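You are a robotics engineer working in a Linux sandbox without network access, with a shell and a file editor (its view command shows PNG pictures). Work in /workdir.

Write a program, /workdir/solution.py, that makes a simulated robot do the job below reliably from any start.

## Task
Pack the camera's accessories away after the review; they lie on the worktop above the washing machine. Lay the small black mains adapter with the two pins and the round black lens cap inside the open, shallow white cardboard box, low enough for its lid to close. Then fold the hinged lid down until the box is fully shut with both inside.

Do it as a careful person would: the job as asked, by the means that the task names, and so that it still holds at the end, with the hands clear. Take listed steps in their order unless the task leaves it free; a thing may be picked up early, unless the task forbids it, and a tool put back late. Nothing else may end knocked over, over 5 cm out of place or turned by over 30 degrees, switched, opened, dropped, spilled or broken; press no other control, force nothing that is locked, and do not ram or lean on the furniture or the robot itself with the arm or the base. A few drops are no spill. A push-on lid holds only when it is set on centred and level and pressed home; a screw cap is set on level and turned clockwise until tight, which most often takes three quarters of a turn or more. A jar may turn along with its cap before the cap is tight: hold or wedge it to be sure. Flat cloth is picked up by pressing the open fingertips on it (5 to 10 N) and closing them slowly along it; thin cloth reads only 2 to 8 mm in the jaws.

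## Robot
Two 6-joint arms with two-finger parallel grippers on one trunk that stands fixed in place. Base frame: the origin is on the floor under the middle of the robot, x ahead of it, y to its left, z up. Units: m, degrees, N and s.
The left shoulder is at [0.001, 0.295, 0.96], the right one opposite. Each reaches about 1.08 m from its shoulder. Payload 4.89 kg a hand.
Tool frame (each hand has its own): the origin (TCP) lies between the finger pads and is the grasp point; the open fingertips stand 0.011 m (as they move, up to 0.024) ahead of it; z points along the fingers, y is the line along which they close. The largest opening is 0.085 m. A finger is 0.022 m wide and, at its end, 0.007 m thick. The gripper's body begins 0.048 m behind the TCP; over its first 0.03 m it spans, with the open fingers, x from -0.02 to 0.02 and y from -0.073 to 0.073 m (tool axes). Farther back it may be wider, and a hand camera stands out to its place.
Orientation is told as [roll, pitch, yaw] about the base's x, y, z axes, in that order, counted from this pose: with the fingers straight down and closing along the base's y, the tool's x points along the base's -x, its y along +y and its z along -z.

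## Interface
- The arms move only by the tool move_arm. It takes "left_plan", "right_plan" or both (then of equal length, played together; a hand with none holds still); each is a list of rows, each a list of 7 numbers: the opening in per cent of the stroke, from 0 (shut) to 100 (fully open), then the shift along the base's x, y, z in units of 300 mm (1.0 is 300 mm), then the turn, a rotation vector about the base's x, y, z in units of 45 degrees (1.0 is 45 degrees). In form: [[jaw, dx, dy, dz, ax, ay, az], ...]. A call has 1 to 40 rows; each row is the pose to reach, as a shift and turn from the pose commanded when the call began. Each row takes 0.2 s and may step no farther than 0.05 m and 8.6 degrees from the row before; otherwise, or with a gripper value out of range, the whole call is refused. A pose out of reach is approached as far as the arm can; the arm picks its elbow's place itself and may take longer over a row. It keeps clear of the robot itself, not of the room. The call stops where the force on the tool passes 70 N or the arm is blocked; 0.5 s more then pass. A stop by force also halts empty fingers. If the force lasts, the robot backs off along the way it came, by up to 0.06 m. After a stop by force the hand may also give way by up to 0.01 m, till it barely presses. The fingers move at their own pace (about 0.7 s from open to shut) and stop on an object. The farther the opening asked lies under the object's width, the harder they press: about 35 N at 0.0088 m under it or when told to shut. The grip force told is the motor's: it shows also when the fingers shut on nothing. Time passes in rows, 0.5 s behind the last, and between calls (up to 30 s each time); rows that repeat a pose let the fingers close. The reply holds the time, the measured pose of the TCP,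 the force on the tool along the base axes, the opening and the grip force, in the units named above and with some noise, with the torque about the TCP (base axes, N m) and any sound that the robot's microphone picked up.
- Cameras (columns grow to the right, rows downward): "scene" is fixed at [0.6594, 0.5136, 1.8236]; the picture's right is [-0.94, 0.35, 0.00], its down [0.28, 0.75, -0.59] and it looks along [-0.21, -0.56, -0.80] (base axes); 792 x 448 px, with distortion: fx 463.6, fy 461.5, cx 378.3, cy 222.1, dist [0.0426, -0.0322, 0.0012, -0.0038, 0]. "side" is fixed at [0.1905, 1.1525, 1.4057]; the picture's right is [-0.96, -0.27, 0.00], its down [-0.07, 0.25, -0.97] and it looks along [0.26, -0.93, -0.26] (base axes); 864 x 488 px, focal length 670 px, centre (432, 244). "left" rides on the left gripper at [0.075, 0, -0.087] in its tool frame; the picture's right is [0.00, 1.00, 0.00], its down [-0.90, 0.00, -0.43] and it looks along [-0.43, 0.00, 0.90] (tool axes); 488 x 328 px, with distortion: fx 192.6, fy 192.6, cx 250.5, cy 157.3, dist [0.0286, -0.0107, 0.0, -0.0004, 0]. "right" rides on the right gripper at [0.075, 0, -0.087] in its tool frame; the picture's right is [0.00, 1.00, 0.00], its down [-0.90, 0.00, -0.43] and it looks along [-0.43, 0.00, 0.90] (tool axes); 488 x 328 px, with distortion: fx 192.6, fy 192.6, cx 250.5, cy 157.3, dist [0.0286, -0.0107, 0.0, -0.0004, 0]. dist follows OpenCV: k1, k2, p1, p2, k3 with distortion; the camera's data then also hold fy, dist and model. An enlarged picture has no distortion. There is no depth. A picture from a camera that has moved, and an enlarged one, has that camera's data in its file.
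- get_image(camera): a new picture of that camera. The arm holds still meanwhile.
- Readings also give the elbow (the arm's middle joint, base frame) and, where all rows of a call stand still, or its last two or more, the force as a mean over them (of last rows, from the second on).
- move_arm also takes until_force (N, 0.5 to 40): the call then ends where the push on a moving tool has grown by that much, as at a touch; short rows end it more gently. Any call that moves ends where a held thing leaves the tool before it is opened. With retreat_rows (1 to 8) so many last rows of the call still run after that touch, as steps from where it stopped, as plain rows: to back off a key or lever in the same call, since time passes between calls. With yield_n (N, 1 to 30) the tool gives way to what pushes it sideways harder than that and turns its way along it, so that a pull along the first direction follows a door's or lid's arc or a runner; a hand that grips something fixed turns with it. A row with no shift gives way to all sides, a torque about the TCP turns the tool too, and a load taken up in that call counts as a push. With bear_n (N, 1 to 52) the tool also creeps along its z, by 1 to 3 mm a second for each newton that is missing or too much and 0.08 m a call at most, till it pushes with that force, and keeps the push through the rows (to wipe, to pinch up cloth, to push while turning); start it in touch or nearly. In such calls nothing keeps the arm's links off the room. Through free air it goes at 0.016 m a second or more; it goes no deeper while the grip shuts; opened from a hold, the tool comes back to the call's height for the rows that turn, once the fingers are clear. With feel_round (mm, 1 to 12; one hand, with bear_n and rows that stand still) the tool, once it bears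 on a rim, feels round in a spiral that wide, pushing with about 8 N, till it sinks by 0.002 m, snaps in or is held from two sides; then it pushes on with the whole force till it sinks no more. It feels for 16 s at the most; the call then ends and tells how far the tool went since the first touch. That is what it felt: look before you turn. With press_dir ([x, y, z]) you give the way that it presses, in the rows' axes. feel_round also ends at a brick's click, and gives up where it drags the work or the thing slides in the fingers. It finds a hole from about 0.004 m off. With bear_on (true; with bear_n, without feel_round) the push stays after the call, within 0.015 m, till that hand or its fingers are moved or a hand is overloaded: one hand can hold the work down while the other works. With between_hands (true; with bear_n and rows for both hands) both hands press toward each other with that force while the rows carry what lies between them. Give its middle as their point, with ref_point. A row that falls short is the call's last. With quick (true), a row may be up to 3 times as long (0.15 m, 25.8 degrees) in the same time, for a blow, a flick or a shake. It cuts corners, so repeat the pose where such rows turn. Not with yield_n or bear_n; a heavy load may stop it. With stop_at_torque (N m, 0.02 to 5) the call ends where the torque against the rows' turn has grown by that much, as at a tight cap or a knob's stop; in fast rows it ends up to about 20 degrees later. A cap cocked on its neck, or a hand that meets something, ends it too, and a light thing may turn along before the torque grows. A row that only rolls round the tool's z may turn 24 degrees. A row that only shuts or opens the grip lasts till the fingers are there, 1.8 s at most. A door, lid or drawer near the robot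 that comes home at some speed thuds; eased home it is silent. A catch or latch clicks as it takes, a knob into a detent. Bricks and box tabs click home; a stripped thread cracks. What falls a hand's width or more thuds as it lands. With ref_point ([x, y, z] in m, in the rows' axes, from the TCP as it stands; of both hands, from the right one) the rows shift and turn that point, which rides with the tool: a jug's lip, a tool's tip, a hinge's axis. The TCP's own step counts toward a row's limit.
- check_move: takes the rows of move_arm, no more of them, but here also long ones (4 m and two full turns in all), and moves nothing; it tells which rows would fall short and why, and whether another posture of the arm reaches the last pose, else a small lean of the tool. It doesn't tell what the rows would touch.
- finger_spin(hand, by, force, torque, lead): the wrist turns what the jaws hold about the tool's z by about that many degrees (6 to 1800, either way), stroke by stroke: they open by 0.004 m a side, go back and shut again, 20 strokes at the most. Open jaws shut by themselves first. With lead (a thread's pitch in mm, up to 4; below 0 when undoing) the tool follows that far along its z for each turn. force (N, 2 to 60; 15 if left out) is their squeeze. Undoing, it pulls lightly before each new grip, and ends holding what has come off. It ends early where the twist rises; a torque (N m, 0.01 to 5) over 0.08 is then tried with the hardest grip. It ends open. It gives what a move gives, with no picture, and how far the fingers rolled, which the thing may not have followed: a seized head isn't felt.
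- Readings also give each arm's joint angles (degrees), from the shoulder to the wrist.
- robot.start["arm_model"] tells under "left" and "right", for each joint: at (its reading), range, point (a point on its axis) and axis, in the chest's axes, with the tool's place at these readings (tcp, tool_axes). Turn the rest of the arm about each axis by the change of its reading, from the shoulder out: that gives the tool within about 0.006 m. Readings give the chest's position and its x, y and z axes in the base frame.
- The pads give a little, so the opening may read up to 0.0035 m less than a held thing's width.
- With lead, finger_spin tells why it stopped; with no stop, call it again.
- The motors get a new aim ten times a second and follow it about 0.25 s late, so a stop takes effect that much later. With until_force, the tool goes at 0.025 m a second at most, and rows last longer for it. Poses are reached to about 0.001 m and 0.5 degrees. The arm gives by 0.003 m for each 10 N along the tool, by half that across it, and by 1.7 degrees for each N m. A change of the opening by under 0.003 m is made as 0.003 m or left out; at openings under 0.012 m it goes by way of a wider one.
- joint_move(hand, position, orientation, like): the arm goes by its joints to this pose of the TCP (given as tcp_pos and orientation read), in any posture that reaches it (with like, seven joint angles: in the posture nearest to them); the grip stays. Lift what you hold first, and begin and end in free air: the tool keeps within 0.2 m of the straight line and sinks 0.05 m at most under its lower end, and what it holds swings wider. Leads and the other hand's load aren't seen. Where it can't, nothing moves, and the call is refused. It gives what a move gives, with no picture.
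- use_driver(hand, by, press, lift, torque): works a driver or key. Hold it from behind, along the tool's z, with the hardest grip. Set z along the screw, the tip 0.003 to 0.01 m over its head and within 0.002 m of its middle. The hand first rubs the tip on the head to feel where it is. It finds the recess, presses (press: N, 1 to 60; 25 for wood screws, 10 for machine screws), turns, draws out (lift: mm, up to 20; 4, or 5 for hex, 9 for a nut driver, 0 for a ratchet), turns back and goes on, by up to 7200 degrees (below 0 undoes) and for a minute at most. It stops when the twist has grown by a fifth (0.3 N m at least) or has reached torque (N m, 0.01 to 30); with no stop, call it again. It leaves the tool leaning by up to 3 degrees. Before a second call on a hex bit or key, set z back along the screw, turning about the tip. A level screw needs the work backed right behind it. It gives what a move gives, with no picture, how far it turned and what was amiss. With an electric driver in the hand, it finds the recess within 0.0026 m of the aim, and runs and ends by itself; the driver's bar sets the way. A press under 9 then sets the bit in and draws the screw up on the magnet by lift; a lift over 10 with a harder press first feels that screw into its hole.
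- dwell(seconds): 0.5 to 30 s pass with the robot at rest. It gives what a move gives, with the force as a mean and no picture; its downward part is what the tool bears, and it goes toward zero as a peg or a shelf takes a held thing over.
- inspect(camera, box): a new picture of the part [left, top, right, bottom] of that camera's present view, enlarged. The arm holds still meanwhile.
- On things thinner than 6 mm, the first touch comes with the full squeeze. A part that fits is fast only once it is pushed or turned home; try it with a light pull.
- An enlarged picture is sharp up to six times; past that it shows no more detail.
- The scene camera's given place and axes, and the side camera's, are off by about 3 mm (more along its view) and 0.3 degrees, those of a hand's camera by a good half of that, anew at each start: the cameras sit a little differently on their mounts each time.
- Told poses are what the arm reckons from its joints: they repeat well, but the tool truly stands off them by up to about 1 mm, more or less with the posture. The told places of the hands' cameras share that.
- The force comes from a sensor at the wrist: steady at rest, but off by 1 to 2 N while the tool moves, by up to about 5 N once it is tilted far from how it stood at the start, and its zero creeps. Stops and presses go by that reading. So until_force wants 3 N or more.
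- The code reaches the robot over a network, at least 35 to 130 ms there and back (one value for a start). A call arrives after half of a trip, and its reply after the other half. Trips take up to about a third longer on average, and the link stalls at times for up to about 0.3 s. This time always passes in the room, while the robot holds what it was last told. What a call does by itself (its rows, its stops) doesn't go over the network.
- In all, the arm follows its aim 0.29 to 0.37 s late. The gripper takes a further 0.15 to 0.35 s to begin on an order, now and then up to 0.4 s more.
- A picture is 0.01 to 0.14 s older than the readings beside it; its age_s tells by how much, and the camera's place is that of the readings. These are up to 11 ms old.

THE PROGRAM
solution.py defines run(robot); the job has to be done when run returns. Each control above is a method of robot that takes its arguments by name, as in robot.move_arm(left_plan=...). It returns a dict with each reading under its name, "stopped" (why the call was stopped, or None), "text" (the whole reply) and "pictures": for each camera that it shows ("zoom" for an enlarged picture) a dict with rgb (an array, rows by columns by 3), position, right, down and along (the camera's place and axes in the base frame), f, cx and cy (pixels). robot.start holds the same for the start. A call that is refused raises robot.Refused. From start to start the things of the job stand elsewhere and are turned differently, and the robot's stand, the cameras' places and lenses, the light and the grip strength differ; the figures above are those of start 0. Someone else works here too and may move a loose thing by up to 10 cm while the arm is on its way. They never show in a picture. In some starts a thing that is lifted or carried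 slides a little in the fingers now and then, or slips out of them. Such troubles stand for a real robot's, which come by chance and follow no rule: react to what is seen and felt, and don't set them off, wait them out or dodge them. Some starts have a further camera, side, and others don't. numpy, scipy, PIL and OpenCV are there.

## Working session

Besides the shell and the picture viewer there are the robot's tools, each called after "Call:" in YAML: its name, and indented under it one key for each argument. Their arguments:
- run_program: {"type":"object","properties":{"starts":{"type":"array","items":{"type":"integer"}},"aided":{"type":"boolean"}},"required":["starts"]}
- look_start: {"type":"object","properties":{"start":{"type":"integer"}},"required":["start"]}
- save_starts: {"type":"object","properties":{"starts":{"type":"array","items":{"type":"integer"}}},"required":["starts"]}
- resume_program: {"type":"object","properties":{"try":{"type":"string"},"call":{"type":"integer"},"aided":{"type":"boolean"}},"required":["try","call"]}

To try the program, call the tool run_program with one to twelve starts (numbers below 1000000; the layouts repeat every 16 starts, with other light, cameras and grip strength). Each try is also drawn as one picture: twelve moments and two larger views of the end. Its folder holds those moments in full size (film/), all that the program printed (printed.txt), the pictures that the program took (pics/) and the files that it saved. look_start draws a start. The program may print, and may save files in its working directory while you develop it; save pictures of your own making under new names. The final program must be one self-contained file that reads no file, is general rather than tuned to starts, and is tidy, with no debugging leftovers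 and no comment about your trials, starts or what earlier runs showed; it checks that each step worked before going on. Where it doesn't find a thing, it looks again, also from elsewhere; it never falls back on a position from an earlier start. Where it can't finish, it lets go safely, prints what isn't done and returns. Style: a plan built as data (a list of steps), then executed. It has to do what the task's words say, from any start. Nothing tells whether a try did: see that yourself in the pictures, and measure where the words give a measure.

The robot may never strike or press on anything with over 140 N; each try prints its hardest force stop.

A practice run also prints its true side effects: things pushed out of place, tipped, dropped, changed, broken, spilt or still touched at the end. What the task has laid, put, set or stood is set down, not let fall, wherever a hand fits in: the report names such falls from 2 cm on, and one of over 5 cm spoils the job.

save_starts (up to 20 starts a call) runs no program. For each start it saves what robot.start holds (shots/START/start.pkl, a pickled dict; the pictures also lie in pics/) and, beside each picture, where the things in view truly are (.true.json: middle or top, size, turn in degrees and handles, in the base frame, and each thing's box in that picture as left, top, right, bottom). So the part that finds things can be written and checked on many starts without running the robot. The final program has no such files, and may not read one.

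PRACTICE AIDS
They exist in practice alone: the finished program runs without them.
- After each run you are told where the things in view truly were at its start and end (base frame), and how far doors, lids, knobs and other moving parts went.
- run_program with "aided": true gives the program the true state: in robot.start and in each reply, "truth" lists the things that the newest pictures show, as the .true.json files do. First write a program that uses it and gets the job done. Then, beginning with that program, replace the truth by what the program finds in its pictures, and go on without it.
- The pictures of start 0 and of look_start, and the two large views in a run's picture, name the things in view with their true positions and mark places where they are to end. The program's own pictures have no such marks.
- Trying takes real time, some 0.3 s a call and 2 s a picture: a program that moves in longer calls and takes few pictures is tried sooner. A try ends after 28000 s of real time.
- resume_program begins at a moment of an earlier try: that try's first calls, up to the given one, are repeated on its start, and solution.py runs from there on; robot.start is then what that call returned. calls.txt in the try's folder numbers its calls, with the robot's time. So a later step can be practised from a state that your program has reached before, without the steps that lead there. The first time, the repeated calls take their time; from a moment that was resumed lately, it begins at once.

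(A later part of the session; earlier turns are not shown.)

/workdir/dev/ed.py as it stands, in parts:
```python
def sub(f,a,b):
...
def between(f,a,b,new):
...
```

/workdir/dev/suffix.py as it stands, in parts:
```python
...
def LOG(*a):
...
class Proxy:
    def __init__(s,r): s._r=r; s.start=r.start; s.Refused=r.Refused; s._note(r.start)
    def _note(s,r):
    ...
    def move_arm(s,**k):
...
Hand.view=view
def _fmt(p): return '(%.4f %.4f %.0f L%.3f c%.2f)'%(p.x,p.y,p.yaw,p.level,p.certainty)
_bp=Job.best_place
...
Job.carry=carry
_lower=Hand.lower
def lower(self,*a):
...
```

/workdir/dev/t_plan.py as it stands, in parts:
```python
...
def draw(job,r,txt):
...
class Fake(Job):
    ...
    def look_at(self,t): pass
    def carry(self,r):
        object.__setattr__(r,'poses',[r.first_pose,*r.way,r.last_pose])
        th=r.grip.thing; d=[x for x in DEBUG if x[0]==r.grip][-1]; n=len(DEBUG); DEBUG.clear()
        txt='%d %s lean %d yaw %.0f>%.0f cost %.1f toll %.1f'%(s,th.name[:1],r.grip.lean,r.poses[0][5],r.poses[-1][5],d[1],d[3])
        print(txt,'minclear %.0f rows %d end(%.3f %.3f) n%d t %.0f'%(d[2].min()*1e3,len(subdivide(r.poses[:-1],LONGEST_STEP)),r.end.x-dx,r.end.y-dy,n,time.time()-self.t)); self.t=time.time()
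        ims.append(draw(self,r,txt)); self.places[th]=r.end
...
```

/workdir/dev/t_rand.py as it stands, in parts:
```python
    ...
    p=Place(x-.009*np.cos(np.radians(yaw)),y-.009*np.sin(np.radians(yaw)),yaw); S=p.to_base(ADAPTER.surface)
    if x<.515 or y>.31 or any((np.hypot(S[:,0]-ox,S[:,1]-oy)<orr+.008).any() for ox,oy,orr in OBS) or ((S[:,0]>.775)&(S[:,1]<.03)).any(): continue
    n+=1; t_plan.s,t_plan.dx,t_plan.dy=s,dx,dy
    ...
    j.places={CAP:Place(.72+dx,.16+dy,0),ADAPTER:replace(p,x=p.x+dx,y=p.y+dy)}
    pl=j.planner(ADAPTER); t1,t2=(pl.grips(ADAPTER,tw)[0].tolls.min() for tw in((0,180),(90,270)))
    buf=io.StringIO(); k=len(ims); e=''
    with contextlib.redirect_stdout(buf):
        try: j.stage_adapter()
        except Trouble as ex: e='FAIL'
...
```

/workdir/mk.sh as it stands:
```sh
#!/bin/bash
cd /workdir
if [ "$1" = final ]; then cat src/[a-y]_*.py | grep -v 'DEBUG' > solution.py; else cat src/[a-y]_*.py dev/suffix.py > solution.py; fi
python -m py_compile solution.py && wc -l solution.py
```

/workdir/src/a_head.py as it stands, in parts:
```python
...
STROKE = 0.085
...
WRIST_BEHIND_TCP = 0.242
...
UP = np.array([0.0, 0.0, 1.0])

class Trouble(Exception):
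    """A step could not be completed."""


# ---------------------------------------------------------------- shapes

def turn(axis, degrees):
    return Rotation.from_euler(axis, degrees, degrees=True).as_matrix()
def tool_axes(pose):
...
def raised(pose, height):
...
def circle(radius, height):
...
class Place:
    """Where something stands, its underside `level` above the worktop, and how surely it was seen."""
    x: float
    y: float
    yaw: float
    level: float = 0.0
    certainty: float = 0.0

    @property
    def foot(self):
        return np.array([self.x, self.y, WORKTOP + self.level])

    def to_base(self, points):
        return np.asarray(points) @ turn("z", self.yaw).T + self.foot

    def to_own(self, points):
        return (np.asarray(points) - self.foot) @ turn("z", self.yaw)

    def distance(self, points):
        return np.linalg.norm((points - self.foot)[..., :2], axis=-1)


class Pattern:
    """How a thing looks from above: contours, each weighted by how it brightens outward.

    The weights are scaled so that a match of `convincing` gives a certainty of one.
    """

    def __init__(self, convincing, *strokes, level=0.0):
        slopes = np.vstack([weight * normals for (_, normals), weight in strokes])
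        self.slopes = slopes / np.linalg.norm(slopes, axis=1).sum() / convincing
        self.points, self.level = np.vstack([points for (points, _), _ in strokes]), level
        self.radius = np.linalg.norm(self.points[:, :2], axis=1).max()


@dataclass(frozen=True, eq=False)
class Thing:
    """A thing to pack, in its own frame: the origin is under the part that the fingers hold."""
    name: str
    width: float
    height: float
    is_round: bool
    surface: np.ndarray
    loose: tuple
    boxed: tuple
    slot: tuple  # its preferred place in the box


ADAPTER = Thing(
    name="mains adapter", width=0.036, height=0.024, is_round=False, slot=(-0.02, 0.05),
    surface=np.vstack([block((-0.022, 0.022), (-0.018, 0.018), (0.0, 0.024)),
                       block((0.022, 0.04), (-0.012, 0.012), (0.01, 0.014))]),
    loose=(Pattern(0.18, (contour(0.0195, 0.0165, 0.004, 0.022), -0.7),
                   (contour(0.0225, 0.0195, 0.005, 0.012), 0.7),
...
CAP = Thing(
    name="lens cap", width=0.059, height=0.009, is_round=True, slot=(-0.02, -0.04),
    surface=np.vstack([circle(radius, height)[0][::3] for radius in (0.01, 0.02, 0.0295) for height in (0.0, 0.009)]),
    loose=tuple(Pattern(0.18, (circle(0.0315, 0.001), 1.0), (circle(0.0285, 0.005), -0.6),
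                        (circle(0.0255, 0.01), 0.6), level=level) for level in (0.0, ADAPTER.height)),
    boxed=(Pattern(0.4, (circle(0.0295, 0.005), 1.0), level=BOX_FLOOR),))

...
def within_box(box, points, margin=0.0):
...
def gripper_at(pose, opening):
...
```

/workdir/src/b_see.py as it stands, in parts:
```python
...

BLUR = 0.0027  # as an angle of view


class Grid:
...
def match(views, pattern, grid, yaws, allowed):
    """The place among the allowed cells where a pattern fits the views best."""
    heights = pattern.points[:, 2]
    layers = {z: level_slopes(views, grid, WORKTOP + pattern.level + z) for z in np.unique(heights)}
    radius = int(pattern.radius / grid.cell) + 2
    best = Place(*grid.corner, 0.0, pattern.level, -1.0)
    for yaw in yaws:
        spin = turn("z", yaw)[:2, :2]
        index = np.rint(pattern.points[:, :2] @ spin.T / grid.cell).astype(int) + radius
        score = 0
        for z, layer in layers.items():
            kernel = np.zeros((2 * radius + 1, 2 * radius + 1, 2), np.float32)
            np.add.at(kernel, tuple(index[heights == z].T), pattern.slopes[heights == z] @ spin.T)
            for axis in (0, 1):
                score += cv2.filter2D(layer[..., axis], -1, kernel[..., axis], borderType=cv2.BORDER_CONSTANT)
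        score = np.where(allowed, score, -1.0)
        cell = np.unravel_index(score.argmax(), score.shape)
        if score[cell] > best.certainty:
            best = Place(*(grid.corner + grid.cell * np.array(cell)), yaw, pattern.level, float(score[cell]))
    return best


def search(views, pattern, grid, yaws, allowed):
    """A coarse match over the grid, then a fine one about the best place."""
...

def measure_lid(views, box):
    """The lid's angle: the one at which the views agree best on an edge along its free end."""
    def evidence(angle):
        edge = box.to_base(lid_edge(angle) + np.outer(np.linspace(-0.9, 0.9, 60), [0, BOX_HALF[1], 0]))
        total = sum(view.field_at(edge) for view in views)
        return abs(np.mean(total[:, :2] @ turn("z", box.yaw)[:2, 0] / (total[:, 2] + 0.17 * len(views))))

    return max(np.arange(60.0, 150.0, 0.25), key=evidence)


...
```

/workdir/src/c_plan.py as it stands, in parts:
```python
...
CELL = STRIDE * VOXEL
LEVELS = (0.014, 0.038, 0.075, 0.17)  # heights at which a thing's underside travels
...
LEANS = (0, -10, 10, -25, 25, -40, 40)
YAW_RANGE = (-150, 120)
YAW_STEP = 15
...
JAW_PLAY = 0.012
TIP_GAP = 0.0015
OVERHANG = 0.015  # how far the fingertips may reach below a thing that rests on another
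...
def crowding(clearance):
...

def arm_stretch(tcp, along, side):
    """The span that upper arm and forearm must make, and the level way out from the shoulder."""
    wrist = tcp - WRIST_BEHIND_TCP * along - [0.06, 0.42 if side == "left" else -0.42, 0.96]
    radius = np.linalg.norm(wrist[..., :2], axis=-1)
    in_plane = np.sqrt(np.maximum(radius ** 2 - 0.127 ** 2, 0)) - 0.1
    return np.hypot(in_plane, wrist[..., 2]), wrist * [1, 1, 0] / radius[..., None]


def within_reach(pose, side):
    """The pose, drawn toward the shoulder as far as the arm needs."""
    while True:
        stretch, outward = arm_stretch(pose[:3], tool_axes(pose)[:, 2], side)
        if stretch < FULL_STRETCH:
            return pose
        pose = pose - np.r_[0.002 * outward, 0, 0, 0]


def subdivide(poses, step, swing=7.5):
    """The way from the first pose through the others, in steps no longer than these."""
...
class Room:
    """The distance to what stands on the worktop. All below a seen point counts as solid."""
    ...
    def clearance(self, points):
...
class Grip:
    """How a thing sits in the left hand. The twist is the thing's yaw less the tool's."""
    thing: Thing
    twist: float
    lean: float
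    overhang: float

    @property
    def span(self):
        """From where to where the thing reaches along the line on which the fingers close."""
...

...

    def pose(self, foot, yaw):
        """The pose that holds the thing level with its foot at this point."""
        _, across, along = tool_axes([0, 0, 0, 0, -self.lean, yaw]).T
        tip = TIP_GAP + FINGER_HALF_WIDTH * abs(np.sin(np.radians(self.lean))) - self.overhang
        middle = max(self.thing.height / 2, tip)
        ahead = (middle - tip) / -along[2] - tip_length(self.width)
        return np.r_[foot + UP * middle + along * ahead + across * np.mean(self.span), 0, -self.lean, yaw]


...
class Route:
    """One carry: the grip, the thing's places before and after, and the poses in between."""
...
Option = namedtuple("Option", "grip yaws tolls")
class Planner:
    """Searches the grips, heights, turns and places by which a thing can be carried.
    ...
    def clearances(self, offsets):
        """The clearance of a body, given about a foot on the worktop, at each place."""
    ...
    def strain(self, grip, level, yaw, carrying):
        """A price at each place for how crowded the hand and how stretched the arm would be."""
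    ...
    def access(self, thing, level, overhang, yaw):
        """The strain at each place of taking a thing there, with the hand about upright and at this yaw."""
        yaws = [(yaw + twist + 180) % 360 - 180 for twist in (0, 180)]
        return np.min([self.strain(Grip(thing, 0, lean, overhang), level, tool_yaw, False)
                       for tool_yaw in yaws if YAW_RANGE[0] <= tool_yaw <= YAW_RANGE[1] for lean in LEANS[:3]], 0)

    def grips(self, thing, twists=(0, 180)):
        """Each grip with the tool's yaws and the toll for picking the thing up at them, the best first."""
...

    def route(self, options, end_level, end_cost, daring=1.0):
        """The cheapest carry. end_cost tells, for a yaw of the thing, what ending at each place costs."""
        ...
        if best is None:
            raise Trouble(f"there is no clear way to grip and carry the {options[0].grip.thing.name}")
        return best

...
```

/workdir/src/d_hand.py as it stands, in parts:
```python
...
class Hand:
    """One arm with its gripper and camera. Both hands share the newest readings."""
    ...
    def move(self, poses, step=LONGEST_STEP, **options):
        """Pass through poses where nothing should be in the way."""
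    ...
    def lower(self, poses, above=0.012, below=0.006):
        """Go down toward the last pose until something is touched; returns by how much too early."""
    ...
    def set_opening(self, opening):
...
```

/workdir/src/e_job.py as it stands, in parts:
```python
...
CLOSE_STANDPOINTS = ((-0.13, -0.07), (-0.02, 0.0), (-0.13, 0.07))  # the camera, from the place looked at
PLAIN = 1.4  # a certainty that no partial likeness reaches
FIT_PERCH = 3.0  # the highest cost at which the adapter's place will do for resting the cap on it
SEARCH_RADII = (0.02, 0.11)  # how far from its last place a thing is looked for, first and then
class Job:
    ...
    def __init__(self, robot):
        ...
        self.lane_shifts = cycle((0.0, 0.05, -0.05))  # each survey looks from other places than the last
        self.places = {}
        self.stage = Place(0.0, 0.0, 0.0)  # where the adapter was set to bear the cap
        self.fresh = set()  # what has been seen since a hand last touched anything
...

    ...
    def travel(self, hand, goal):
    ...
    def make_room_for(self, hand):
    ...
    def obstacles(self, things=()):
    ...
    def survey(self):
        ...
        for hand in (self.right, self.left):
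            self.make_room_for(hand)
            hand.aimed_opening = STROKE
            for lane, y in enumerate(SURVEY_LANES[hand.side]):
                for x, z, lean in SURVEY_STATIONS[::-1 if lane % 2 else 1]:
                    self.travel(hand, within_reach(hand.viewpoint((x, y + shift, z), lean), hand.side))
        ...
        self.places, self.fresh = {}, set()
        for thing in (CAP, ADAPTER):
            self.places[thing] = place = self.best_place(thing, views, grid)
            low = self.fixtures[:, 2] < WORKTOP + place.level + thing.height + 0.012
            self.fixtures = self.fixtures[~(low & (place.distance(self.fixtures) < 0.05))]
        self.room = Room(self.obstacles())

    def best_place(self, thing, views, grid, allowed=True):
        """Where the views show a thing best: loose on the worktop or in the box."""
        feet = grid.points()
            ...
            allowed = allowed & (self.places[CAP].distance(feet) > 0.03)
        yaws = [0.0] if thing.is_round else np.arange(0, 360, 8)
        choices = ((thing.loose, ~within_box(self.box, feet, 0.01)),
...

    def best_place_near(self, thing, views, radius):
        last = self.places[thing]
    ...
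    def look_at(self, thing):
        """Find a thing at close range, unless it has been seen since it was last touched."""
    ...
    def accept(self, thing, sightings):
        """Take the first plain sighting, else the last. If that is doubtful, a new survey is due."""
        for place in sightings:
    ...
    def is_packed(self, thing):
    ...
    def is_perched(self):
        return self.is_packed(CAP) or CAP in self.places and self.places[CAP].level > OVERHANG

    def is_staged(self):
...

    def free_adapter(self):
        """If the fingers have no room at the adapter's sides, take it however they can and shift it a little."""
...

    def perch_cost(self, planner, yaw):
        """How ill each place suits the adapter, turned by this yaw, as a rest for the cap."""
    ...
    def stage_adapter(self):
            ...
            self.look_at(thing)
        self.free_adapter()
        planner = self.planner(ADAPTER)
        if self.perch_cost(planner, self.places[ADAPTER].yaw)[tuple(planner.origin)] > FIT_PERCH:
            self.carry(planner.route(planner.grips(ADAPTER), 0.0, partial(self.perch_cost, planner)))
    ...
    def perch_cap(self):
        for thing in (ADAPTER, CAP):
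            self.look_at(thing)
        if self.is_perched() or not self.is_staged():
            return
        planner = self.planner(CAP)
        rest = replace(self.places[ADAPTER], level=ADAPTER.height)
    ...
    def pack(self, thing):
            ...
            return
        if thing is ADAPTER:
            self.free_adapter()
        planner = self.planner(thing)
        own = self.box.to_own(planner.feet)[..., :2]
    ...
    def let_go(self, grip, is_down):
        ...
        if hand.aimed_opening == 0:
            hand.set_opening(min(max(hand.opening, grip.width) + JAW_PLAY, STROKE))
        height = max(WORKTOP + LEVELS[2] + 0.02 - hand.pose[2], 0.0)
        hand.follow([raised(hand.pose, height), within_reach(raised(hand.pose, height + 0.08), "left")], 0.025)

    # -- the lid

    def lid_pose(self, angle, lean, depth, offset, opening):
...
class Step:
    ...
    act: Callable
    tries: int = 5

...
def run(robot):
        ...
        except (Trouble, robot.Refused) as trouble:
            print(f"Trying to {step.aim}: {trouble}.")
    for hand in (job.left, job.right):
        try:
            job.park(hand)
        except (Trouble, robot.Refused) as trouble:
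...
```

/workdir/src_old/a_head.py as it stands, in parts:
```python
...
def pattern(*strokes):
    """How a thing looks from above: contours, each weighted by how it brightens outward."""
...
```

```bash
cd /workdir && cp -r src dev/src_v020 && cat dev/ed.py && cat > /tmp/e1.py <<'E'
from ed import *
A,B,Cc,D,Ee=['src/'+f for f in ('a_head.py','b_see.py','c_plan.py','d_hand.py','e_job.py')]
sub(A,'''class Trouble(Exception):
    """A step could not be completed."""
''','''class Trouble(Exception):
    """A step could not be completed."""


class Doubt(Trouble):
    """The map of the worktop may be wrong, so a new survey is due."""
''')
sub(A,'''    level: float = 0.0
    certainty: float = 0.0
''','''    level: float = 0.0
    certainty: float = 0.0
    is_tilted: bool = False
''')
between(A,'class Pattern:','@dataclass(frozen=True, eq=False)','''class Pattern:
    """How a thing looks from above: contours, each weighted by how it brightens outward.

    The weights are scaled so that a match of `convincing` gives a certainty of one.
    """

    def __init__(self, convincing, *strokes, level=0.0, is_tilted=False):
        slopes = np.vstack([weight * normals for (_, normals), weight in strokes])
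        self.slopes = slopes / np.linalg.norm(slopes, axis=1).sum() / convincing
        self.points, self.level = np.vstack([points for (points, _), _ in strokes]), level
        self.radius, self.is_tilted = np.linalg.norm(self.points[:, :2], axis=1).max(), is_tilted


def cap_pattern(level=0.0, tilt=0):
    """The cap's rim and bevel. With a tilt, its +x side leans on something."""
    strokes = []
    for radius, height, weight in ((0.0308, 0.003, 1.0), (0.028, 0.003, -1.0), (0.024, 0.003, 0.3),
                                   (0.0265, 0.012, 0.7), (0.0235, 0.012, -0.7)):
        points, normals = circle(radius, height)
        points = points @ turn("y", tilt) + UP * 0.0295 * np.sin(np.radians(tilt))
        points[:, 2] = 0.003 * np.rint(points[:, 2] / 0.003)
        strokes.append(((points, normals), weight))
    return Pattern(0.18, *strokes, level=level, is_tilted=tilt > 0)


''')
between(A,'    loose=tuple(Pattern(0.18, (circle(0.0315','    boxed=(Pattern(0.4','''    loose=(cap_pattern(), cap_pattern(level=ADAPTER.height), cap_pattern(tilt=26)),
''')
sub(B,'''            best = Place(*(grid.corner + grid.cell * np.array(cell)), yaw, pattern.level, float(score[cell]))
''','''            x, y = grid.corner + grid.cell * np.array(cell)
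            best = Place(x, y, yaw, pattern.level, float(score[cell]), pattern.is_tilted)
''')
sub(B,'''BLUR = 0.0027  # as an angle of view
''','''BLUR = 0.0027  # as an angle of view
PLAIN = 1.4  # a certainty that no partial likeness reaches
''')
sub(B,'''def measure_lid(''','''def surest(sightings):
    """The first plain sighting, else the most certain one."""
    seen = []
    for place in sightings:
        seen.append(place)
        if place.certainty >= PLAIN:
            break
    return max(seen, key=lambda place: place.certainty)


def measure_lid(''')
between(Cc,'def arm_stretch','def within_reach','''def arm_stretch(tcp, along, side):
    """The span that upper arm and forearm must make, and the level way out from the shoulder."""
    sign = 1 if side == "left" else -1
    x, y, z = np.moveaxis(tcp - WRIST_BEHIND_TCP * along - [0.06, 0.42 * sign, 0.96], -1, 0)
    ahead = np.sqrt(np.maximum(x ** 2 + y ** 2 - 0.134 ** 2, 0))  # the wrist sits beside the arm's plane
    bearing = np.arctan2(y, x) + sign * np.arctan2(0.134, ahead)
    outward = np.stack([np.cos(bearing), np.sin(bearing), 0 * bearing], -1)
    lean = np.arctan2(outward @ along, -along[2])
    return np.hypot(ahead - 0.1 * np.cos(lean), z - 0.1 * np.sin(lean)), outward


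''')
between(Cc,'''    @property
    def span(self)''','    def pose(self, foot, yaw)','')
sub(Cc,'''    thing: Thing
    twist: float
    lean: float
    overhang: float
''','''    thing: Thing
    width: float
    twist: float
    lean: float
    overhang: float
''')
sub(Cc,'''        _, across, along = tool_axes([0, 0, 0, 0, -self.lean, yaw]).T
''','''        along = tool_axes([0, 0, 0, 0, -self.lean, yaw])[:, 2]
''')
sub(Cc,' + along * ahead + across * np.mean(self.span), 0',' + along * ahead, 0')
sub(Cc,'Grip(thing, 0, lean, overhang), level','Grip(thing, thing.width, 0, lean, overhang), level')
between(Cc,'    def grips(self','    def route(self','''    def grips(self, thing):
        """Each grip with the tool's yaws and the toll for picking the thing up at them, the best first."""
        any_way = thing.is_round and not self.place.is_tilted
        yaws = np.arange(-180, 180, YAW_STEP) + (0 if any_way else self.place.yaw % YAW_STEP)
        yaws = yaws[(yaws >= YAW_RANGE[0]) & (yaws <= YAW_RANGE[1])]
        options = []
        for twist, lean in product((0,) if any_way else (0, 180), LEANS[:5] if thing.is_round else LEANS):
            grip = Grip(thing, thing.width, twist, lean, OVERHANG if self.place.level > OVERHANG else 0.0)
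            tolls = np.full(len(yaws), np.inf)
            for t, yaw in enumerate(yaws):
                if any_way or abs((yaw + twist - self.place.yaw + 180) % 360 - 180) < 1:
                    price = self.strain(grip, self.place.level, yaw, False)[tuple(self.origin)]
                    tolls[t] = 0.15 * price + 0.5 * (lean / 25) ** 2
            options.append(Option(grip, yaws, tolls))
        return sorted(options, key=lambda option: option.tolls.min())

    def drag(self, thing):
        """The best straight slide, under shut fingertips, to where a thing can be gripped."""
        cells = np.moveaxis(np.indices(self.exposure.shape), 0, -1)
        lines = tuple(np.moveaxis(np.rint(np.linspace(self.origin, cells, 20)).astype(int), -1, 0))
        rubbing = 10 + crowding(self.clearances(thing.surface @ turn("z", self.place.yaw).T))
        end_cost = 0.3 * self.access(thing, 0.0, 0.0, self.place.yaw) + self.exposure
        least, best = np.inf, None
        for lean, yaw in product(LEANS, range(*YAW_RANGE, 2 * YAW_STEP)):
            touch = Grip(thing, 0.0, 0, lean, -thing.height)
            price = (rubbing + self.strain(touch, 0.0, yaw, False))[lines].mean(0)
            cost = end_cost + price * (self.place.distance(self.feet) + CELL) + 0.5 * (lean / 25) ** 2
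            if cost.min() < least:
                least, foot = cost.min(), self.feet.reshape(-1, 3)[cost.argmin()]
                best = Route(touch, self.place, [touch.pose(self.place.foot, yaw), touch.pose(foot, yaw)],
                             Place(*foot[:2], self.place.yaw))
        if best is None:
            raise Doubt(f"the hand cannot get at the {thing.name}")
        return best

''')
sub(Cc,'raise Trouble(f"there is no clear way to grip','raise Doubt(f"there is no clear way to grip')

sub(Ee,'PLAIN = 1.4  # a certainty that no partial likeness reaches\n','CRAMPED = 4.0  # the toll of a grip from which on a thing is first dragged clear\n')
between(Ee,'        yaws = [0.0] if thing.is_round else np.arange(0, 360, 8)','    def best_place_near','''        choices = ((thing.boxed, within_box(self.box, feet, -thing.width / 2)),
                   (thing.loose, ~within_box(self.box, feet, 0.01)))
        yaws = np.arange(0, 360, 8)
        return surest(search(views, pattern, grid, yaws[:1] if thing.is_round and not pattern.is_tilted else yaws,
                             allowed & part) for patterns, part in choices for pattern in patterns)

''')
sub(Ee,'''        self.make_room_for(hand)
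        views = []
''','''        self.make_room_for(hand)
        hand.aimed_opening = STROKE
        views = []
''')
sub(Ee,'''            self.places = {}
            raise Trouble("the box is not where it was")''','''            raise Doubt("the box is not where it was")''')
between(Ee,'''        """Take the first plain sighting''','        self.places[thing] = place\n        self.fresh.add','''        place = surest(sightings)
        if place.certainty < 1:
            raise Doubt(f"the {thing.name} is not where it was expected")
''')
sub(Ee,'''        return self.is_packed(CAP) or CAP in self.places and self.places[CAP].level > OVERHANG
''','''        """Whether the cap, if still to be packed, lies or leans on the adapter."""
        cap = self.places.get(CAP)
        return cap is not None and (self.is_packed(CAP) or cap.level > OVERHANG or cap.is_tilted)
''')
between(Ee,'    def free_adapter(self):','    def perch_cost','''    def is_cramped(self, thing):
        return self.places[thing].level < OVERHANG and self.planner(thing).grips(thing)[0].tolls.min() > CRAMPED

    def drag(self, thing):
        """Slide a thing out of a nook by pressing the shut fingertips on its top."""
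        hand, route = self.left, self.planner(thing).drag(thing)
        first, last = (raised(pose, -TIP_GAP) for pose in route.way)
        self.make_room_for(hand)
        self.fresh.clear()
        hand.aimed_opening = 0.0
        self.travel(hand, raised(first, LEVELS[-1] - thing.height))
        try:
            early = hand.lower([raised(first, 0.04), first])
            if not -0.005 < early < (0.02 if route.start.is_tilted else 0.005):
                raise Trouble(f"the fingers did not come down on the {thing.name}")
            hand.move([raised(pose, early - 0.001) for pose in (first, last)], 0.004)
            self.places[thing] = route.end
        finally:
            self.lift_clear()
        self.look_at(thing)

''')
sub(Ee,'''        self.free_adapter()
        planner = self.planner(ADAPTER)
        if self.perch_cost''','''        if self.is_cramped(ADAPTER):
            self.drag(ADAPTER)
            return
        planner = self.planner(ADAPTER)
        if self.perch_cost''')
sub(Ee,'''        for thing in (ADAPTER, CAP):
            self.look_at(thing)
        if self.is_perched() or not self.is_staged():
            return
''','''        for thing in (CAP, ADAPTER):
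            self.look_at(thing)
            if self.is_perched() or not self.is_staged():
                return
        if self.is_cramped(CAP):
            self.drag(CAP)
            return
''')
sub(Ee,'''        if thing is ADAPTER:
            self.free_adapter()
''','''        if self.is_cramped(thing):
            self.drag(thing)
            return
''')
sub(Ee,'''            hand.set_opening(min(max(hand.opening, grip.width) + JAW_PLAY, STROKE))
''','''            hand.set_opening(min(max(hand.opening, grip.width) + JAW_PLAY, STROKE))
        self.lift_clear()

    def lift_clear(self):
        hand = self.left
''')
sub(Ee,'''            print(f"Trying to {step.aim}: {trouble}.")
''','''            print(f"Trying to {step.aim}: {trouble}.")
            if isinstance(trouble, Doubt):
                job.places.clear()
''')
sub(Ee,'    tries: int = 5','    tries: int = 8')
E
PYTHONPATH=dev python /tmp/e1.py && cat > dev/t_reach.py <<'E'
from lib import *
for p in ([0.7525,0.3751,1.102,-0.2,35.2,-35.7],[0.7493,0.376,1.1115,0.1,34.8,-35.5],[0.7505,0.3758,1.1055,0.2,33.3,-30.0],[0.3667,0.1253,1.3023,0,0,0]):
    p=np.array(p); print(arm_stretch(p[:3],tool_axes(p)[:,2],'left'))
print(np.hypot(.303,.5841)); p=np.array([0.3931,-0.2652,1.3059,0,0,0]); print(arm_stretch(p[:3],tool_axes(p)[:,2],'right'))
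import re
best=[]
for f in glob.glob('runs/0[12]*/log.txt'):
    for l in open(f):
        m=re.match(r'\d+   ([lr]) \d+ \[(.*?)\] \[(.*?)\]',l)
        if m:
            p=np.array([float(a) for a in (m[2]+','+m[3]).split(',')]); best.append((round(float(arm_stretch(p[:3],tool_axes(p)[:,2],'left' if m[1]=='l' else 'right')[0]),4),f[5:17],m[1],p.tolist()))
best.sort(reverse=True)
for b in best[:200:8]: print(b)
E
python dev/t_reach.py
```

```text
def sub(f,a,b):
    f='/workdir/src/'+f; s=open(f).read(); assert s.count(a)==1,(f,a,s.count(a)); open(f,'w').write(s.replace(a,b))
def between(f,a,b,new):
    f='/workdir/src/'+f; s=open(f).read(); i=s.index(a); j=s.index(b,i) if b else len(s); open(f,'w').write(s[:i]+new+s[j:])Traceback (most recent call last):
  File "/tmp/e1.py", line 3, in <module>
    sub(A,'''class Trouble(Exception):
    ~~~^^^^^^^^^^^^^^^^^^^^^^^^^^^^^^^
        """A step could not be completed."""
        ^^^^^^^^^^^^^^^^^^^^^^^^^^^^^^^^^^^^
    ...<5 lines>...
        """The map of the worktop may be wrong, so a new survey is due."""
        ^^^^^^^^^^^^^^^^^^^^^^^^^^^^^^^^^^^^^^^^^^^^^^^^^^^^^^^^^^^^^^^^^^
    ''')
    ^^^^
  File "/workdir/dev/ed.py", line 2, in sub
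    f='/workdir/src/'+f; s=open(f).read(); assert s.count(a)==1,(f,a,s.count(a)); open(f,'w').write(s.replace(a,b))
                           ~~~~^^^
FileNotFoundError: [Errno 2] No such file or directory: '/workdir/src/src/a_head.py'
python3.13: can't open file '/workdir/dev/t_reach.py': [Errno 2] No such file or directory
```

```bash
cd /workdir && sed -i "s#\['src/'+f for#[f for#" /tmp/e1.py && PYTHONPATH=dev python /tmp/e1.py; cat > dev/t_reach.py <<'E'
from lib import *
for p in ([0.7525,0.3751,1.102,-0.2,35.2,-35.7],[0.7493,0.376,1.1115,0.1,34.8,-35.5],[0.7505,0.3758,1.1055,0.2,33.3,-30.0],[0.3667,0.1253,1.3023,0,0,0]):
    p=np.array(p); print(arm_stretch(p[:3],tool_axes(p)[:,2],'left'))
print(np.hypot(.303,.5841)); p=np.array([0.3931,-0.2652,1.3059,0,0,0]); print(arm_stretch(p[:3],tool_axes(p)[:,2],'right'))
import re
best=[]
for f in glob.glob('runs/0[12]*/log.txt'):
    for l in open(f):
        m=re.match(r'\d+   ([lr]) \d+ \[(.*?)\] \[(.*?)\]',l)
        if m:
            p=np.array([float(a) for a in (m[2]+','+m[3]).split(',')]); best.append((round(float(arm_stretch(p[:3],tool_axes(p)[:,2],'left' if m[1]=='l' else 'right')[0]),4),f[5:17],m[1],p.tolist()))
best.sort(reverse=True)
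for b in best[:200:10]: print(b)
E
python dev/t_reach.py
```

```text
(np.float64(0.8168433058119903), array([0.99994584, 0.01040745, 0.        ]))
(np.float64(0.8168259375262737), array([0.99993031, 0.01180608, 0.        ]))
(np.float64(0.8169634708299262), array([0.99960313, 0.02817059, 0.        ]))
(np.float64(0.6585040693256133), array([ 0.9026342 , -0.43040854, -0.        ]))
0.6580135332954786
(np.float64(0.6357589596206893), array([0.99810325, 0.06156224, 0.        ]))
(0.817, '020_start113', 'l', [0.7505, 0.3758, 1.1055, 0.2, 33.3, -30.0])
(0.8124, '019_start101', 'l', [0.7984, 0.1602, 1.0965, 0.1, 10.0, 5.5])
(0.805, '020_start111', 'l', [0.812, 0.2461, 1.1764, 0.0, 0.3, 0.3])
(0.8044, '019_start103', 'l', [0.7863, 0.1149, 1.1529, 0.5, -0.1, 0.0])
(0.804, '019_start109', 'l', [0.8246, 0.3124, 1.1758, -0.1, 0.1, -0.2])
(0.8038, '020_start111', 'l', [0.7886, 0.1222, 1.1516, 0.1, 0.2, 0.1])
(0.8036, '020_start110', 'l', [0.7979, 0.1972, 1.178, -0.1, 0.0, 0.3])
(0.8034, '020_start114', 'l', [0.8272, 0.2439, 1.1517, 0.1, 0.1, -0.1])
(0.8032, '019_start107', 'l', [0.8389, 0.305, 1.153, -0.1, -0.1, 0.1])
(0.803, '020_start110', 'l', [0.7984, 0.1971, 1.1772, -0.2, -0.1, 0.2])
(0.8028, '019_start109', 'l', [0.8181, 0.2108, 1.152, -0.1, 0.1, -0.1])
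(0.8026, '019_start106', 'l', [0.8133, 0.2593, 1.1769, -0.1, 0.0, 0.2])
(0.8022, '019_start103', 'l', [0.8056, 0.1688, 1.1519, 0.0, -0.1, 0.0])
(0.8015, '019_start109', 'l', [0.6423, -0.1717, 1.0748, 0.0, -0.3, -45.1])
(0.7992, '020_start113', 'l', [0.8249, 0.2596, 1.1537, 0.0, 0.0, 0.1])
(0.7971, '017_start3/l', 'l', [0.8531, 0.1748, 1.1518, 0.1, -9.7, -0.2])
(0.7961, '019_start106', 'l', [0.6418, -0.2322, 1.075, 0.0, -10.2, -45.1])
(0.7947, '019_start103', 'l', [0.8547, 0.1806, 1.0966, 0.0, 10.0, -127.9])
(0.7925, '020_start110', 'l', [0.7948, 0.2356, 1.176, 0.0, 0.2, -0.2])
(0.7892, '017_start3/l', 'l', [0.9048, 0.228, 1.0743, 0.0, -10.1, -12.3])
```

```bash
cd /workdir && python - <<'E'
s=open('dev/t_plan.py').read()
s=s.replace("    def carry(self,r):\n","""    def drag(self,th):
        r=self.planner(th).drag(th); object.__setattr__(r,'poses',r.way)
        room=Room(self.obstacles())
        txt='%d DRAG lean %d yaw %.0f len %.0f clear %.0f'%(s,r.grip.lean,r.way[0][5],1e3*r.start.distance(r.end.foot),1e3*min(room.clearance(gripper_at(p,0.0)) for p in subdivide(r.way[:1]+r.way,.005)))
        print(txt,' n0'); ims.append(draw(self,r,txt)); self.places[th]=r.end
    def carry(self,r):
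""")
open('dev/t_plan.py','w').write(s)
s=open('dev/t_rand.py').read()
s=s.replace("t1,t2=(pl.grips(ADAPTER,tw)[0].tolls.min() for tw in((0,180),(90,270)))","t1=t2=pl.grips(ADAPTER)[0].tolls.min()")
s=s.replace("try: j.stage_adapter()","try:\n            for rep in range(3):\n                if not j.is_staged(): j.stage_adapter()").replace("t1>8","t1>4").replace("orr+.008","orr+.004")
open('dev/t_rand.py','w').write(s)
s=open('dev/suffix.py').read()
s=s.replace("_lower=Hand.lower","""_drag=Planner.drag
def drag(self,thing):
    r=_drag(self,thing); LOG('DRAG',thing.name,'lean',r.grip.lean,'yaw',r.way[0][5],_fmt(r.start),_fmt(r.end)); return r
Planner.drag=drag
_lower=Hand.lower""").replace("c%.2f)'%(p.x,p.y,p.yaw,p.level,p.certainty)","c%.2f%s)'%(p.x,p.y,p.yaw,p.level,p.certainty,' T'*p.is_tilted)")
open('dev/suffix.py','w').write(s)
E
(python dev/t_rand.py 1 40 > /tmp/r1.txt 2>&1 &  python dev/t_rand.py 2 40 > /tmp/r2.txt 2>&1; wait); cat /tmp/r1.txt /tmp/r2.txt | cut -c1-230
```

```text
dx0.10 (0.537 0.070    6) side inf end inf  lean 10 yaw -90 len 76 clear 20  || lean 10 yaw 6>-24 cost 3.6 toll 0.7 minclear 16 rows 29 end(0.808 0.158)
dx0.05 (0.525 0.237 -109) side inf end inf  lean -10 yaw -150 len 117 clear 18  || lean -10 yaw -109>-139 cost 4.9 toll 0.2 minclear 18 rows 18 end(0.802 0.174)
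dx0.05 (0.544 0.221  -91) side inf end inf  lean 25 yaw 0 len 121 clear 14  || lean 0 yaw -91>-136 cost 2.5 toll 0.4 minclear 18 rows 24 end(0.810 0.176)
dx0.00 (0.557 0.280   88) side 9.1 end 9.1  lean 0 yaw -30 len 17 clear 13  || lean -25 yaw 88>88 cost 2.7 toll 0.8 minclear 23 rows 19 end(0.764 0.248)
dx0.05 (0.570 0.147  129) side inf end inf  lean 0 yaw -90 len 39 clear 11  || lean 10 yaw -51>-6 cost 3.7 toll 0.6 minclear 18 rows 22 end(0.806 0.158)
dx0.10 (0.839 0.122  -97) side inf end inf  lean 25 yaw -60 len 87 clear 18  || lean 10 yaw -97>-7 cost 2.2 toll 0.7 minclear 22 rows 15 end(0.808 0.162)
dx0.00 (0.584 0.130  -56) side 8.8 end 8.8  lean 0 yaw -90 len 27 clear 14  || lean 10 yaw -56>-56 cost 5.0 toll 1.1 minclear 13 rows 20 end(0.804 0.128)
dx0.00 (0.626 0.141  -90) side 5.5 end 5.5  lean 0 yaw -90 len 34 clear 16  || lean -10 yaw -90>-135 cost 2.5 toll 0.4 minclear 20 rows 22 end(0.808 0.174)
dx0.10 (0.560 0.071    6) side inf end inf  lean 10 yaw -30 len 66 clear 12  || lean 25 yaw 6>6 cost 3.9 toll 0.6 minclear 12 rows 24 end(0.808 0.166)
dx0.05 (0.553 0.254  -91) side inf end inf  lean 10 yaw 0 len 152 clear 12  || lean 0 yaw -91>-136 cost 4.9 toll 0.3 minclear 16 rows 24 end(0.802 0.176)
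dx0.05 (0.562 0.158  129) side inf end inf  lean 0 yaw -90 len 50 clear 11  || lean 10 yaw -51>-21 cost 3.6 toll 0.5 minclear 19 rows 27 end(0.802 0.126)
dx0.05 (0.662 0.299  -38) side inf end inf  lean 0 yaw -120 len 51 clear 13  || lean 10 yaw -38>-53 cost 1.8 toll 0.3 minclear 20 rows 15 end(0.758 0.256)
dx0.05 (0.747 0.221  157) side 11.3 end 11.3  lean 0 yaw -120 len 35 clear 43 
dx0.00 (0.653 0.125  172) side inf end inf  lean 0 yaw -90 len 95 clear 16  || lean 10 yaw -8>-8 cost 3.3 toll 0.8 minclear 17 rows 37 end(0.808 0.164)
dx0.00 (0.566 0.176   88) side 4.6 end 4.6  lean 0 yaw 60 len 15 clear 14  || lean -10 yaw -92>-137 cost 3.6 toll 0.2 minclear 16 rows 23 end(0.804 0.176)
dx0.10 (0.539 0.054    1) side inf end inf  lean 10 yaw -60 len 79 clear 10  || lean 10 yaw 1>-14 cost 3.3 toll 0.2 minclear 16 rows 36 end(0.808 0.158)
dx0.05 (0.620 0.134  129) side 8.3 end 8.3  lean 10 yaw -90 len 47 clear 13  || lean 10 yaw -51>-21 cost 5.4 toll 0.8 minclear 14 rows 17 end(0.802 0.134)
dx0.05 (0.546 0.059  129) side 12.5 end 12.5  lean 25 yaw -30 len 71 clear 9  || lean 0 yaw -51>-51 cost 4.7 toll 0.4 minclear 16 rows 17 end(0.802 0.134)
dx0.00 (0.543 0.245   84) side inf end inf  lean -10 yaw -150 len 106 clear 12  || lean -10 yaw -96>-141 cost 3.6 toll 0.4 minclear 12 rows 20 end(0.804 0.172)
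dx0.05 (0.683 0.307  157) side inf end inf  lean 0 yaw -120 len 47 clear 15 
dx0.00 (0.612 0.139  -67) side 9.1 end 9.1  lean 0 yaw -90 len 23 clear 16  || lean 0 yaw -67>-22 cost 3.1 toll 0.6 minclear 15 rows 29 end(0.808 0.162)
dx0.00 (0.620 0.143  -56) side 11.3 end 11.3  lean 0 yaw -90 len 44 clear 12  || lean 10 yaw -56>-11 cost 3.9 toll 0.8 minclear 13 rows 23 end(0.808 0.160)
dx0.00 (0.544 0.228  -67) side 9.7 end 9.7  lean 25 yaw 0 len 128 clear 16  || lean 10 yaw -67>-22 cost 3.4 toll 0.2 minclear 16 rows 23 end(0.804 0.154)
dx0.05 (0.847 0.182   88) side inf end inf  lean 10 yaw 0 len 40 clear 27 
dx0.00 (0.766 0.215  118) side 6.8 end 6.8  lean 0 yaw -150 len 24 clear 46  || lean -10 yaw 118>103 cost 1.2 toll 0.2 minclear 28 rows 4 end(0.772 0.240)
```

```bash
cd /workdir && (N=1 python dev/t_plan2.py 0,7 0 1 2 3 4 5 6 7 8 9 10 11 12 13 14 15 > /tmp/r1.txt 2>&1 & N=1 M=2 python dev/t_plan2.py 3,13 0 1 2 3 4 5 6 7 8 9 10 11 12 13 14 15 > /tmp/r2.txt 2>&1; wait); cat /tmp/r1.txt /tmp/r2.txt | cut -c1-130 | sort -k2,2n | awk 'NR%2==0 || /DRAG/'; ./mk.sh; grep -n -B2 -A8 '^11[0-9] ' runs/020_start115/log.txt | sed -n 1,16p | cut -c1-150; sed -n '108,128p' runs/020_start115/calls.txt
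```

```text
c0 c0 14 m lean 10 yaw -51>-21 cost 2.9 toll 0.1 minclear 16 rows 24 end(0.805 0.159) n4 t 6
c13 c13 14 m lean 10 yaw -51>-6 cost 3.0 toll 0.1 minclear 20 rows 20 end(0.805 0.159) n4 t 7
c3 c3 14 m lean 10 yaw -51>-21 cost 3.1 toll 0.1 minclear 20 rows 26 end(0.805 0.135) n4 t 7
c7 c7 14 m lean 10 yaw -51>-51 cost 2.2 toll 0.1 minclear 25 rows 20 end(0.805 0.127) n4 t 6
c13 1 m lean -25 yaw -38>-53 cost 2.0 toll 0.9 minclear 20 rows 7 end(0.743 0.257) n2 t 6
c7 1 m lean -25 yaw -38>-38 cost 1.8 toll 0.8 minclear 20 rows 4 end(0.727 0.257) n1 t 4
c13 2 m lean -25 yaw -67>-142 cost 5.8 toll 1.8 minclear 13 rows 32 end(0.807 0.182) n3 t 7
c7 2 m lean -25 yaw -67>-142 cost 4.8 toll 1.1 minclear 16 rows 33 end(0.807 0.174) n3 t 6
c13 3 m lean 10 yaw 1>-14 cost 4.1 toll 0.2 minclear 18 rows 31 end(0.804 0.153) n5 t 7
c7 3 m lean 10 yaw 1>-44 cost 3.4 toll 0.2 minclear 20 rows 35 end(0.804 0.121) n5 t 7
c13 4 m lean -10 yaw -92>-137 cost 4.3 toll 1.5 minclear 14 rows 26 end(0.804 0.193) n5 t 7
c7 4 m lean -10 yaw -92>-137 cost 3.4 toll 0.7 minclear 16 rows 23 end(0.804 0.193) n5 t 7
c13 5 DRAG lean 0 yaw -90 len 34 clear 26  n0
c3 5 DRAG lean 0 yaw -90 len 34 clear 25  n0
c7 5 DRAG lean 0 yaw -90 len 34 clear 24  n0
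c13 6 m lean -25 yaw 6>51 cost 4.0 toll 3.0 minclear 26 rows 8 end(0.732 0.252) n2 t 5
c7 6 m lean -25 yaw 6>51 cost 4.0 toll 3.0 minclear 26 rows 8 end(0.732 0.252) n2 t 5
c13 7 m lean 0 yaw -103>-133 cost 2.5 toll 0.1 minclear 16 rows 22 end(0.809 0.174) n8 t 9
c7 7 m lean 0 yaw -103>-133 cost 2.2 toll 0.1 minclear 18 rows 21 end(0.809 0.174) n7 t 9
c13 8 DRAG lean 0 yaw -90 len 75 clear 13  n0
c7 8 m lean -25 yaw -56>-146 cost 6.3 toll 1.8 minclear 14 rows 31 end(0.803 0.172) n3 t 6
c13 9 m lean -10 yaw -90>-135 cost 2.4 toll 0.4 minclear 20 rows 21 end(0.808 0.179) n3 t 5
c7 9 m lean -10 yaw -90>-135 cost 2.0 toll 0.1 minclear 20 rows 21 end(0.808 0.179) n3 t 5
c13 10 m lean 10 yaw -91>-76 cost 4.7 toll 0.1 minclear 16 rows 42 end(0.763 0.247) n10 t 13
c7 10 m lean 10 yaw -91>-76 cost 4.7 toll 0.2 minclear 13 rows 45 end(0.763 0.247) n8 t 10
c13 11 m lean 0 yaw 21>-69 cost 4.0 toll 0.3 minclear 16 rows 40 end(0.763 0.248) n4 t 6
c7 11 m lean 10 yaw 21>-69 cost 3.7 toll 0.2 minclear 17 rows 37 end(0.763 0.248) n4 t 6
c13 12 m lean -10 yaw -109>-139 cost 3.0 toll 0.1 minclear 16 rows 26 end(0.806 0.180) n6 t 7
c7 12 m lean -10 yaw -109>-139 cost 2.8 toll 0.1 minclear 20 rows 23 end(0.806 0.180) n8 t 11
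c13 15 m lean 10 yaw 6>-9 cost 3.8 toll 0.1 minclear 18 rows 23 end(0.804 0.165) n5 t 7
c7 15 m lean 10 yaw 6>-9 cost 3.4 toll 0.1 minclear 20 rows 36 end(0.804 0.157) n5 t 7
1209 solution.py
50-98 CARRY mains adapter lean 10 yaw 2>-13 cost 4.1 toll 0.5 clear 16 top 0.964 (0.9023 0.2017 -13 L0.000 c0.00)
51-108   l 3 [0.6199, 0.145, 1.097] [0.3, -9.8, 1.3] F [0.6, 1.4, -0.1] w 0.0484 
52:115   l 9 [0.6203, 0.1457, 0.9309] [0.2, -9.8, 1.3] F [0.1, 0.6, 0.0] w 0.0484 
53:118   l 12 [0.6197, 0.146, 0.9226] [-0.1, -10.1, 1.8] F [0.5, 0.8, 1.3] w 0.0484 stopped in row 11 (left hand): the force on the tool changed by as
54:118 EARLY -0.5
55:118   l 1 [0.6198, 0.1458, 0.9257] [-0.3, -10.1, 1.8] F [0.3, 0.6, -0.6] w 0.0484 
56-121   l 2 [0.6198, 0.1458, 0.9257] [-0.2, -10.1, 1.8] F [0.2, 0.5, -0.6] w 0.0 
57-122   l 2 [0.6198, 0.1458, 0.9257] [-0.2, -10.1, 1.8] F [0.2, 0.5, -0.6] w 0.0484 
58-125   l 7 [0.6195, 0.1458, 1.0748] [-0.3, -10.1, 1.8] F [0.1, 0.1, -0.6] w 0.0484 
59-126   l 4 [0.7649, 0.1396, 1.1522] [0.0, 0.0, -0.2] F [0.8, -0.2, -0.2] w 0.0484 
60-128   l 3 [0.8217, 0.2232, 1.1519] [-0.1, -0.1, 0.2] F [0.6, 0.5, -0.3] w 0.0484 
61-129   l 2 [0.7644, 0.2791, 1.1528] [0.0, 0.1, -0.2] F [0.1, 0.5, 0.6] w 0.0484 
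62-129 SEE lens cap 3 (0.8207 0.2092 0 L0.000 c1.89) err +0.7 -0.8 yaw +0 L0.000 tilt 0
63-132   l 7 [0.5668, 0.076, 1.1524] [0.4, -0.1, 0.4] F [-0.1, 0.5, -0.6] w 0.0484 
108 139.1 s move_arm
109 139.1 s inspect
110 140.8 s move_arm
111 140.8 s inspect
112 157.1 s move_arm
```

Call:
resume_program:
  try: "020_start115"
  call: 111
  aided: true

```text
start 115: the program crashed; ended at 141 s after 0 calls; force stops 0; side effects: none; picture: runs/021_start115/film.png
truly, at the start (base frame, m): mains adapter middle [0.633, 0.147, 0.912], turned 1.0 degrees; camera box inside top [0.7, -0.16, 0.903], turned -90.0 degrees; lens cap middle [0.82, 0.21, 0.905], turned -90.0 degrees; camera box lid middle [0.8, -0.161, 1.026], turned to 98.0 degrees (shut 0.0, open 150.0)
truly, at the end (base frame, m): mains adapter middle [0.672, 0.092, 0.912], turned -14.0 degrees; camera box inside top [0.7, -0.16, 0.903], turned -90.0 degrees; lens cap middle [0.82, 0.21, 0.905], turned -90.0 degrees; camera box lid middle [0.8, -0.161, 1.026], turned to 98.0 degrees (shut 0.0, open 150.0); tumbler middle [0.72, 0.275, 0.946], turned -90.0 degrees; latte mug middle [0.671, 0.043, 0.964], turned 166.0 degrees; tea mug middle [0.741, 0.098, 0.954], turned 167.0 degrees; soap drawer middle [0.643, 0.204, 0.791], slid to 0.0 (shut 0.0, open 0.19); left heat dial middle [0.912, 0.004, 1.192], turned to 0.0 degrees (shut 0.0, open 300.0); guide leaflet middle [0.7, -0.105, 0.904], its own corners [[0.648, -0.073, 0.904], [0.652, -0.143, 0.904], [0.752, -0.138, 0.904], [0.748, -0.068, 0.904]], 100% lying open; hot button middle [0.578, 0.028, 0.754], slid to -0.0 (shut 0.0, open 0.002); bottle cap middle [1.0, 0.128, 1.122], turned -70.0 degrees
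truly, parts that move: camera box lid turns from 0 (shut) to 150 (open) degrees: 98 at the start, 98 to 98 on the way, 98 at the end; fryer timer dial turns from 0 (shut) to 300 (open) degrees: 0 at the start, 0 to 0 on the way, 0 at the end; left heat dial turns from 0 (shut) to 300 (open) degrees: 0 at the start, 0 to 0 on the way, 0 at the end; right heat dial turns from 0 (shut) to 300 (open) degrees: 0 at the start, 0 to 0 on the way, 0 at the end; left fryer drawer slides from 0 (shut) to 200 (open) mm: 0 at the start, 0 to 0 on the way, 0 at the end; right fryer drawer slides from 0 (shut) to 200 (open) mm: 0 at the start, 0 to 0 on the way, 0 at the end; program dial turns from 0 (shut) to 324 (open) degrees: 0 at the start, 0 to 0 on the way, 0 at the end; tap spout turns from 0 (shut) to 60 (open) degrees: 0 at the start, 0 to 0 on the way, 0 at the end
Traceback (most recent call last):
  File "solution.py", line 1208, in run
    try: _run(Proxy(robot))
         ~~~~^^^^^^^^^^^^^^
  File "solution.py", line 1141, in run
    job, tries = Job(robot), Counter()
                 ~~~^^^^^^^
  File "solution.py", line 779, in __init__
    self.left, self.right = Hand(robot, "left", readings), Hand(robot, "right", readings)
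                            ~~~~^^^^^^^^^^^^^^^^^^^^^^^^^
  File "solution.py", line 690, in __init__
    self.lens = readings["pictures"][side]
                ~~~~~~~~~~~~~~~~~~~~^^^^^^
KeyError: 'left'
```

```bash
cd /workdir && python - <<'E'
s=open('dev/suffix.py').read()
s=s.replace("s.start=r.start; s.Refused=r.Refused; s._note(r.start)","""s.start=r.start; s.Refused=r.Refused; s._note(r.start); s._resume()
    def _resume(s):
        if 'left' not in s.start.get('pictures',{}):
            st=dict(s._r.dwell(seconds=0.5)); st['pictures']={h:s._r.get_image(camera=h)['pictures'][h] for h in ('left','right')}; s.start=st
            s._r.move_arm(left_plan=[[100,-.02*k,0,.08*k,0,0,0] for k in range(1,7)]); s.start.update({k:v for k,v in s._r.dwell(seconds=0.5).items() if k!='pictures'}); s.start['pictures']['left']=s._r.get_image(camera='left')['pictures']['left']""")
open('dev/suffix.py','w').write(s)
E
./mk.sh
```

```text
1213 solution.py
```

Call:
resume_program:
  try: "020_start115"
  call: 111
  aided: true

```text
start 115: the program ran to its end; ended at 511 s after 212 calls; force stops 0; side effects: none; picture: runs/022_start115/film.png
truly, at the start (base frame, m): mains adapter middle [0.633, 0.147, 0.912], turned 1.0 degrees; camera box inside top [0.7, -0.16, 0.903], turned -90.0 degrees; lens cap middle [0.82, 0.21, 0.905], turned -90.0 degrees; camera box lid middle [0.8, -0.161, 1.026], turned to 98.0 degrees (shut 0.0, open 150.0)
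truly, at the end (base frame, m): mains adapter middle [0.731, -0.109, 0.916], turned 47.0 degrees; camera box inside top [0.7, -0.16, 0.903], turned -90.0 degrees; lens cap middle [0.683, -0.174, 0.908], turned -105.0 degrees; camera box lid middle [0.7, -0.16, 0.939], turned to -0.0 degrees (shut 0.0, open 150.0); tumbler middle [0.72, 0.275, 0.946], turned -90.0 degrees
truly, parts that move: camera box lid turns from 0 (shut) to 150 (open) degrees: 98 at the start, -0 to 98 on the way, -0 at the end; soap drawer slides from 0 (shut) to 190 (open) mm: 0 at the start, 0 to 0 on the way, 0 at the end; left heat dial turns from 0 (shut) to 300 (open) degrees: 0 at the start, 0 to 0 on the way, 0 at the end; hot button slides from 0 (shut) to 2 (open) mm: -0 at the start, -0 to -0 on the way, -0 at the end; fryer timer dial turns from 0 (shut) to 300 (open) degrees: 0 at the start, 0 to 0 on the way, 0 at the end; right heat dial turns from 0 (shut) to 300 (open) degrees: 0 at the start, 0 to 0 on the way, 0 at the end; left fryer drawer slides from 0 (shut) to 200 (open) mm: 0 at the start, 0 to 0 on the way, 0 at the end; right fryer drawer slides from 0 (shut) to 200 (open) mm: 0 at the start, 0 to 0 on the way, 0 at the end
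Done.
```

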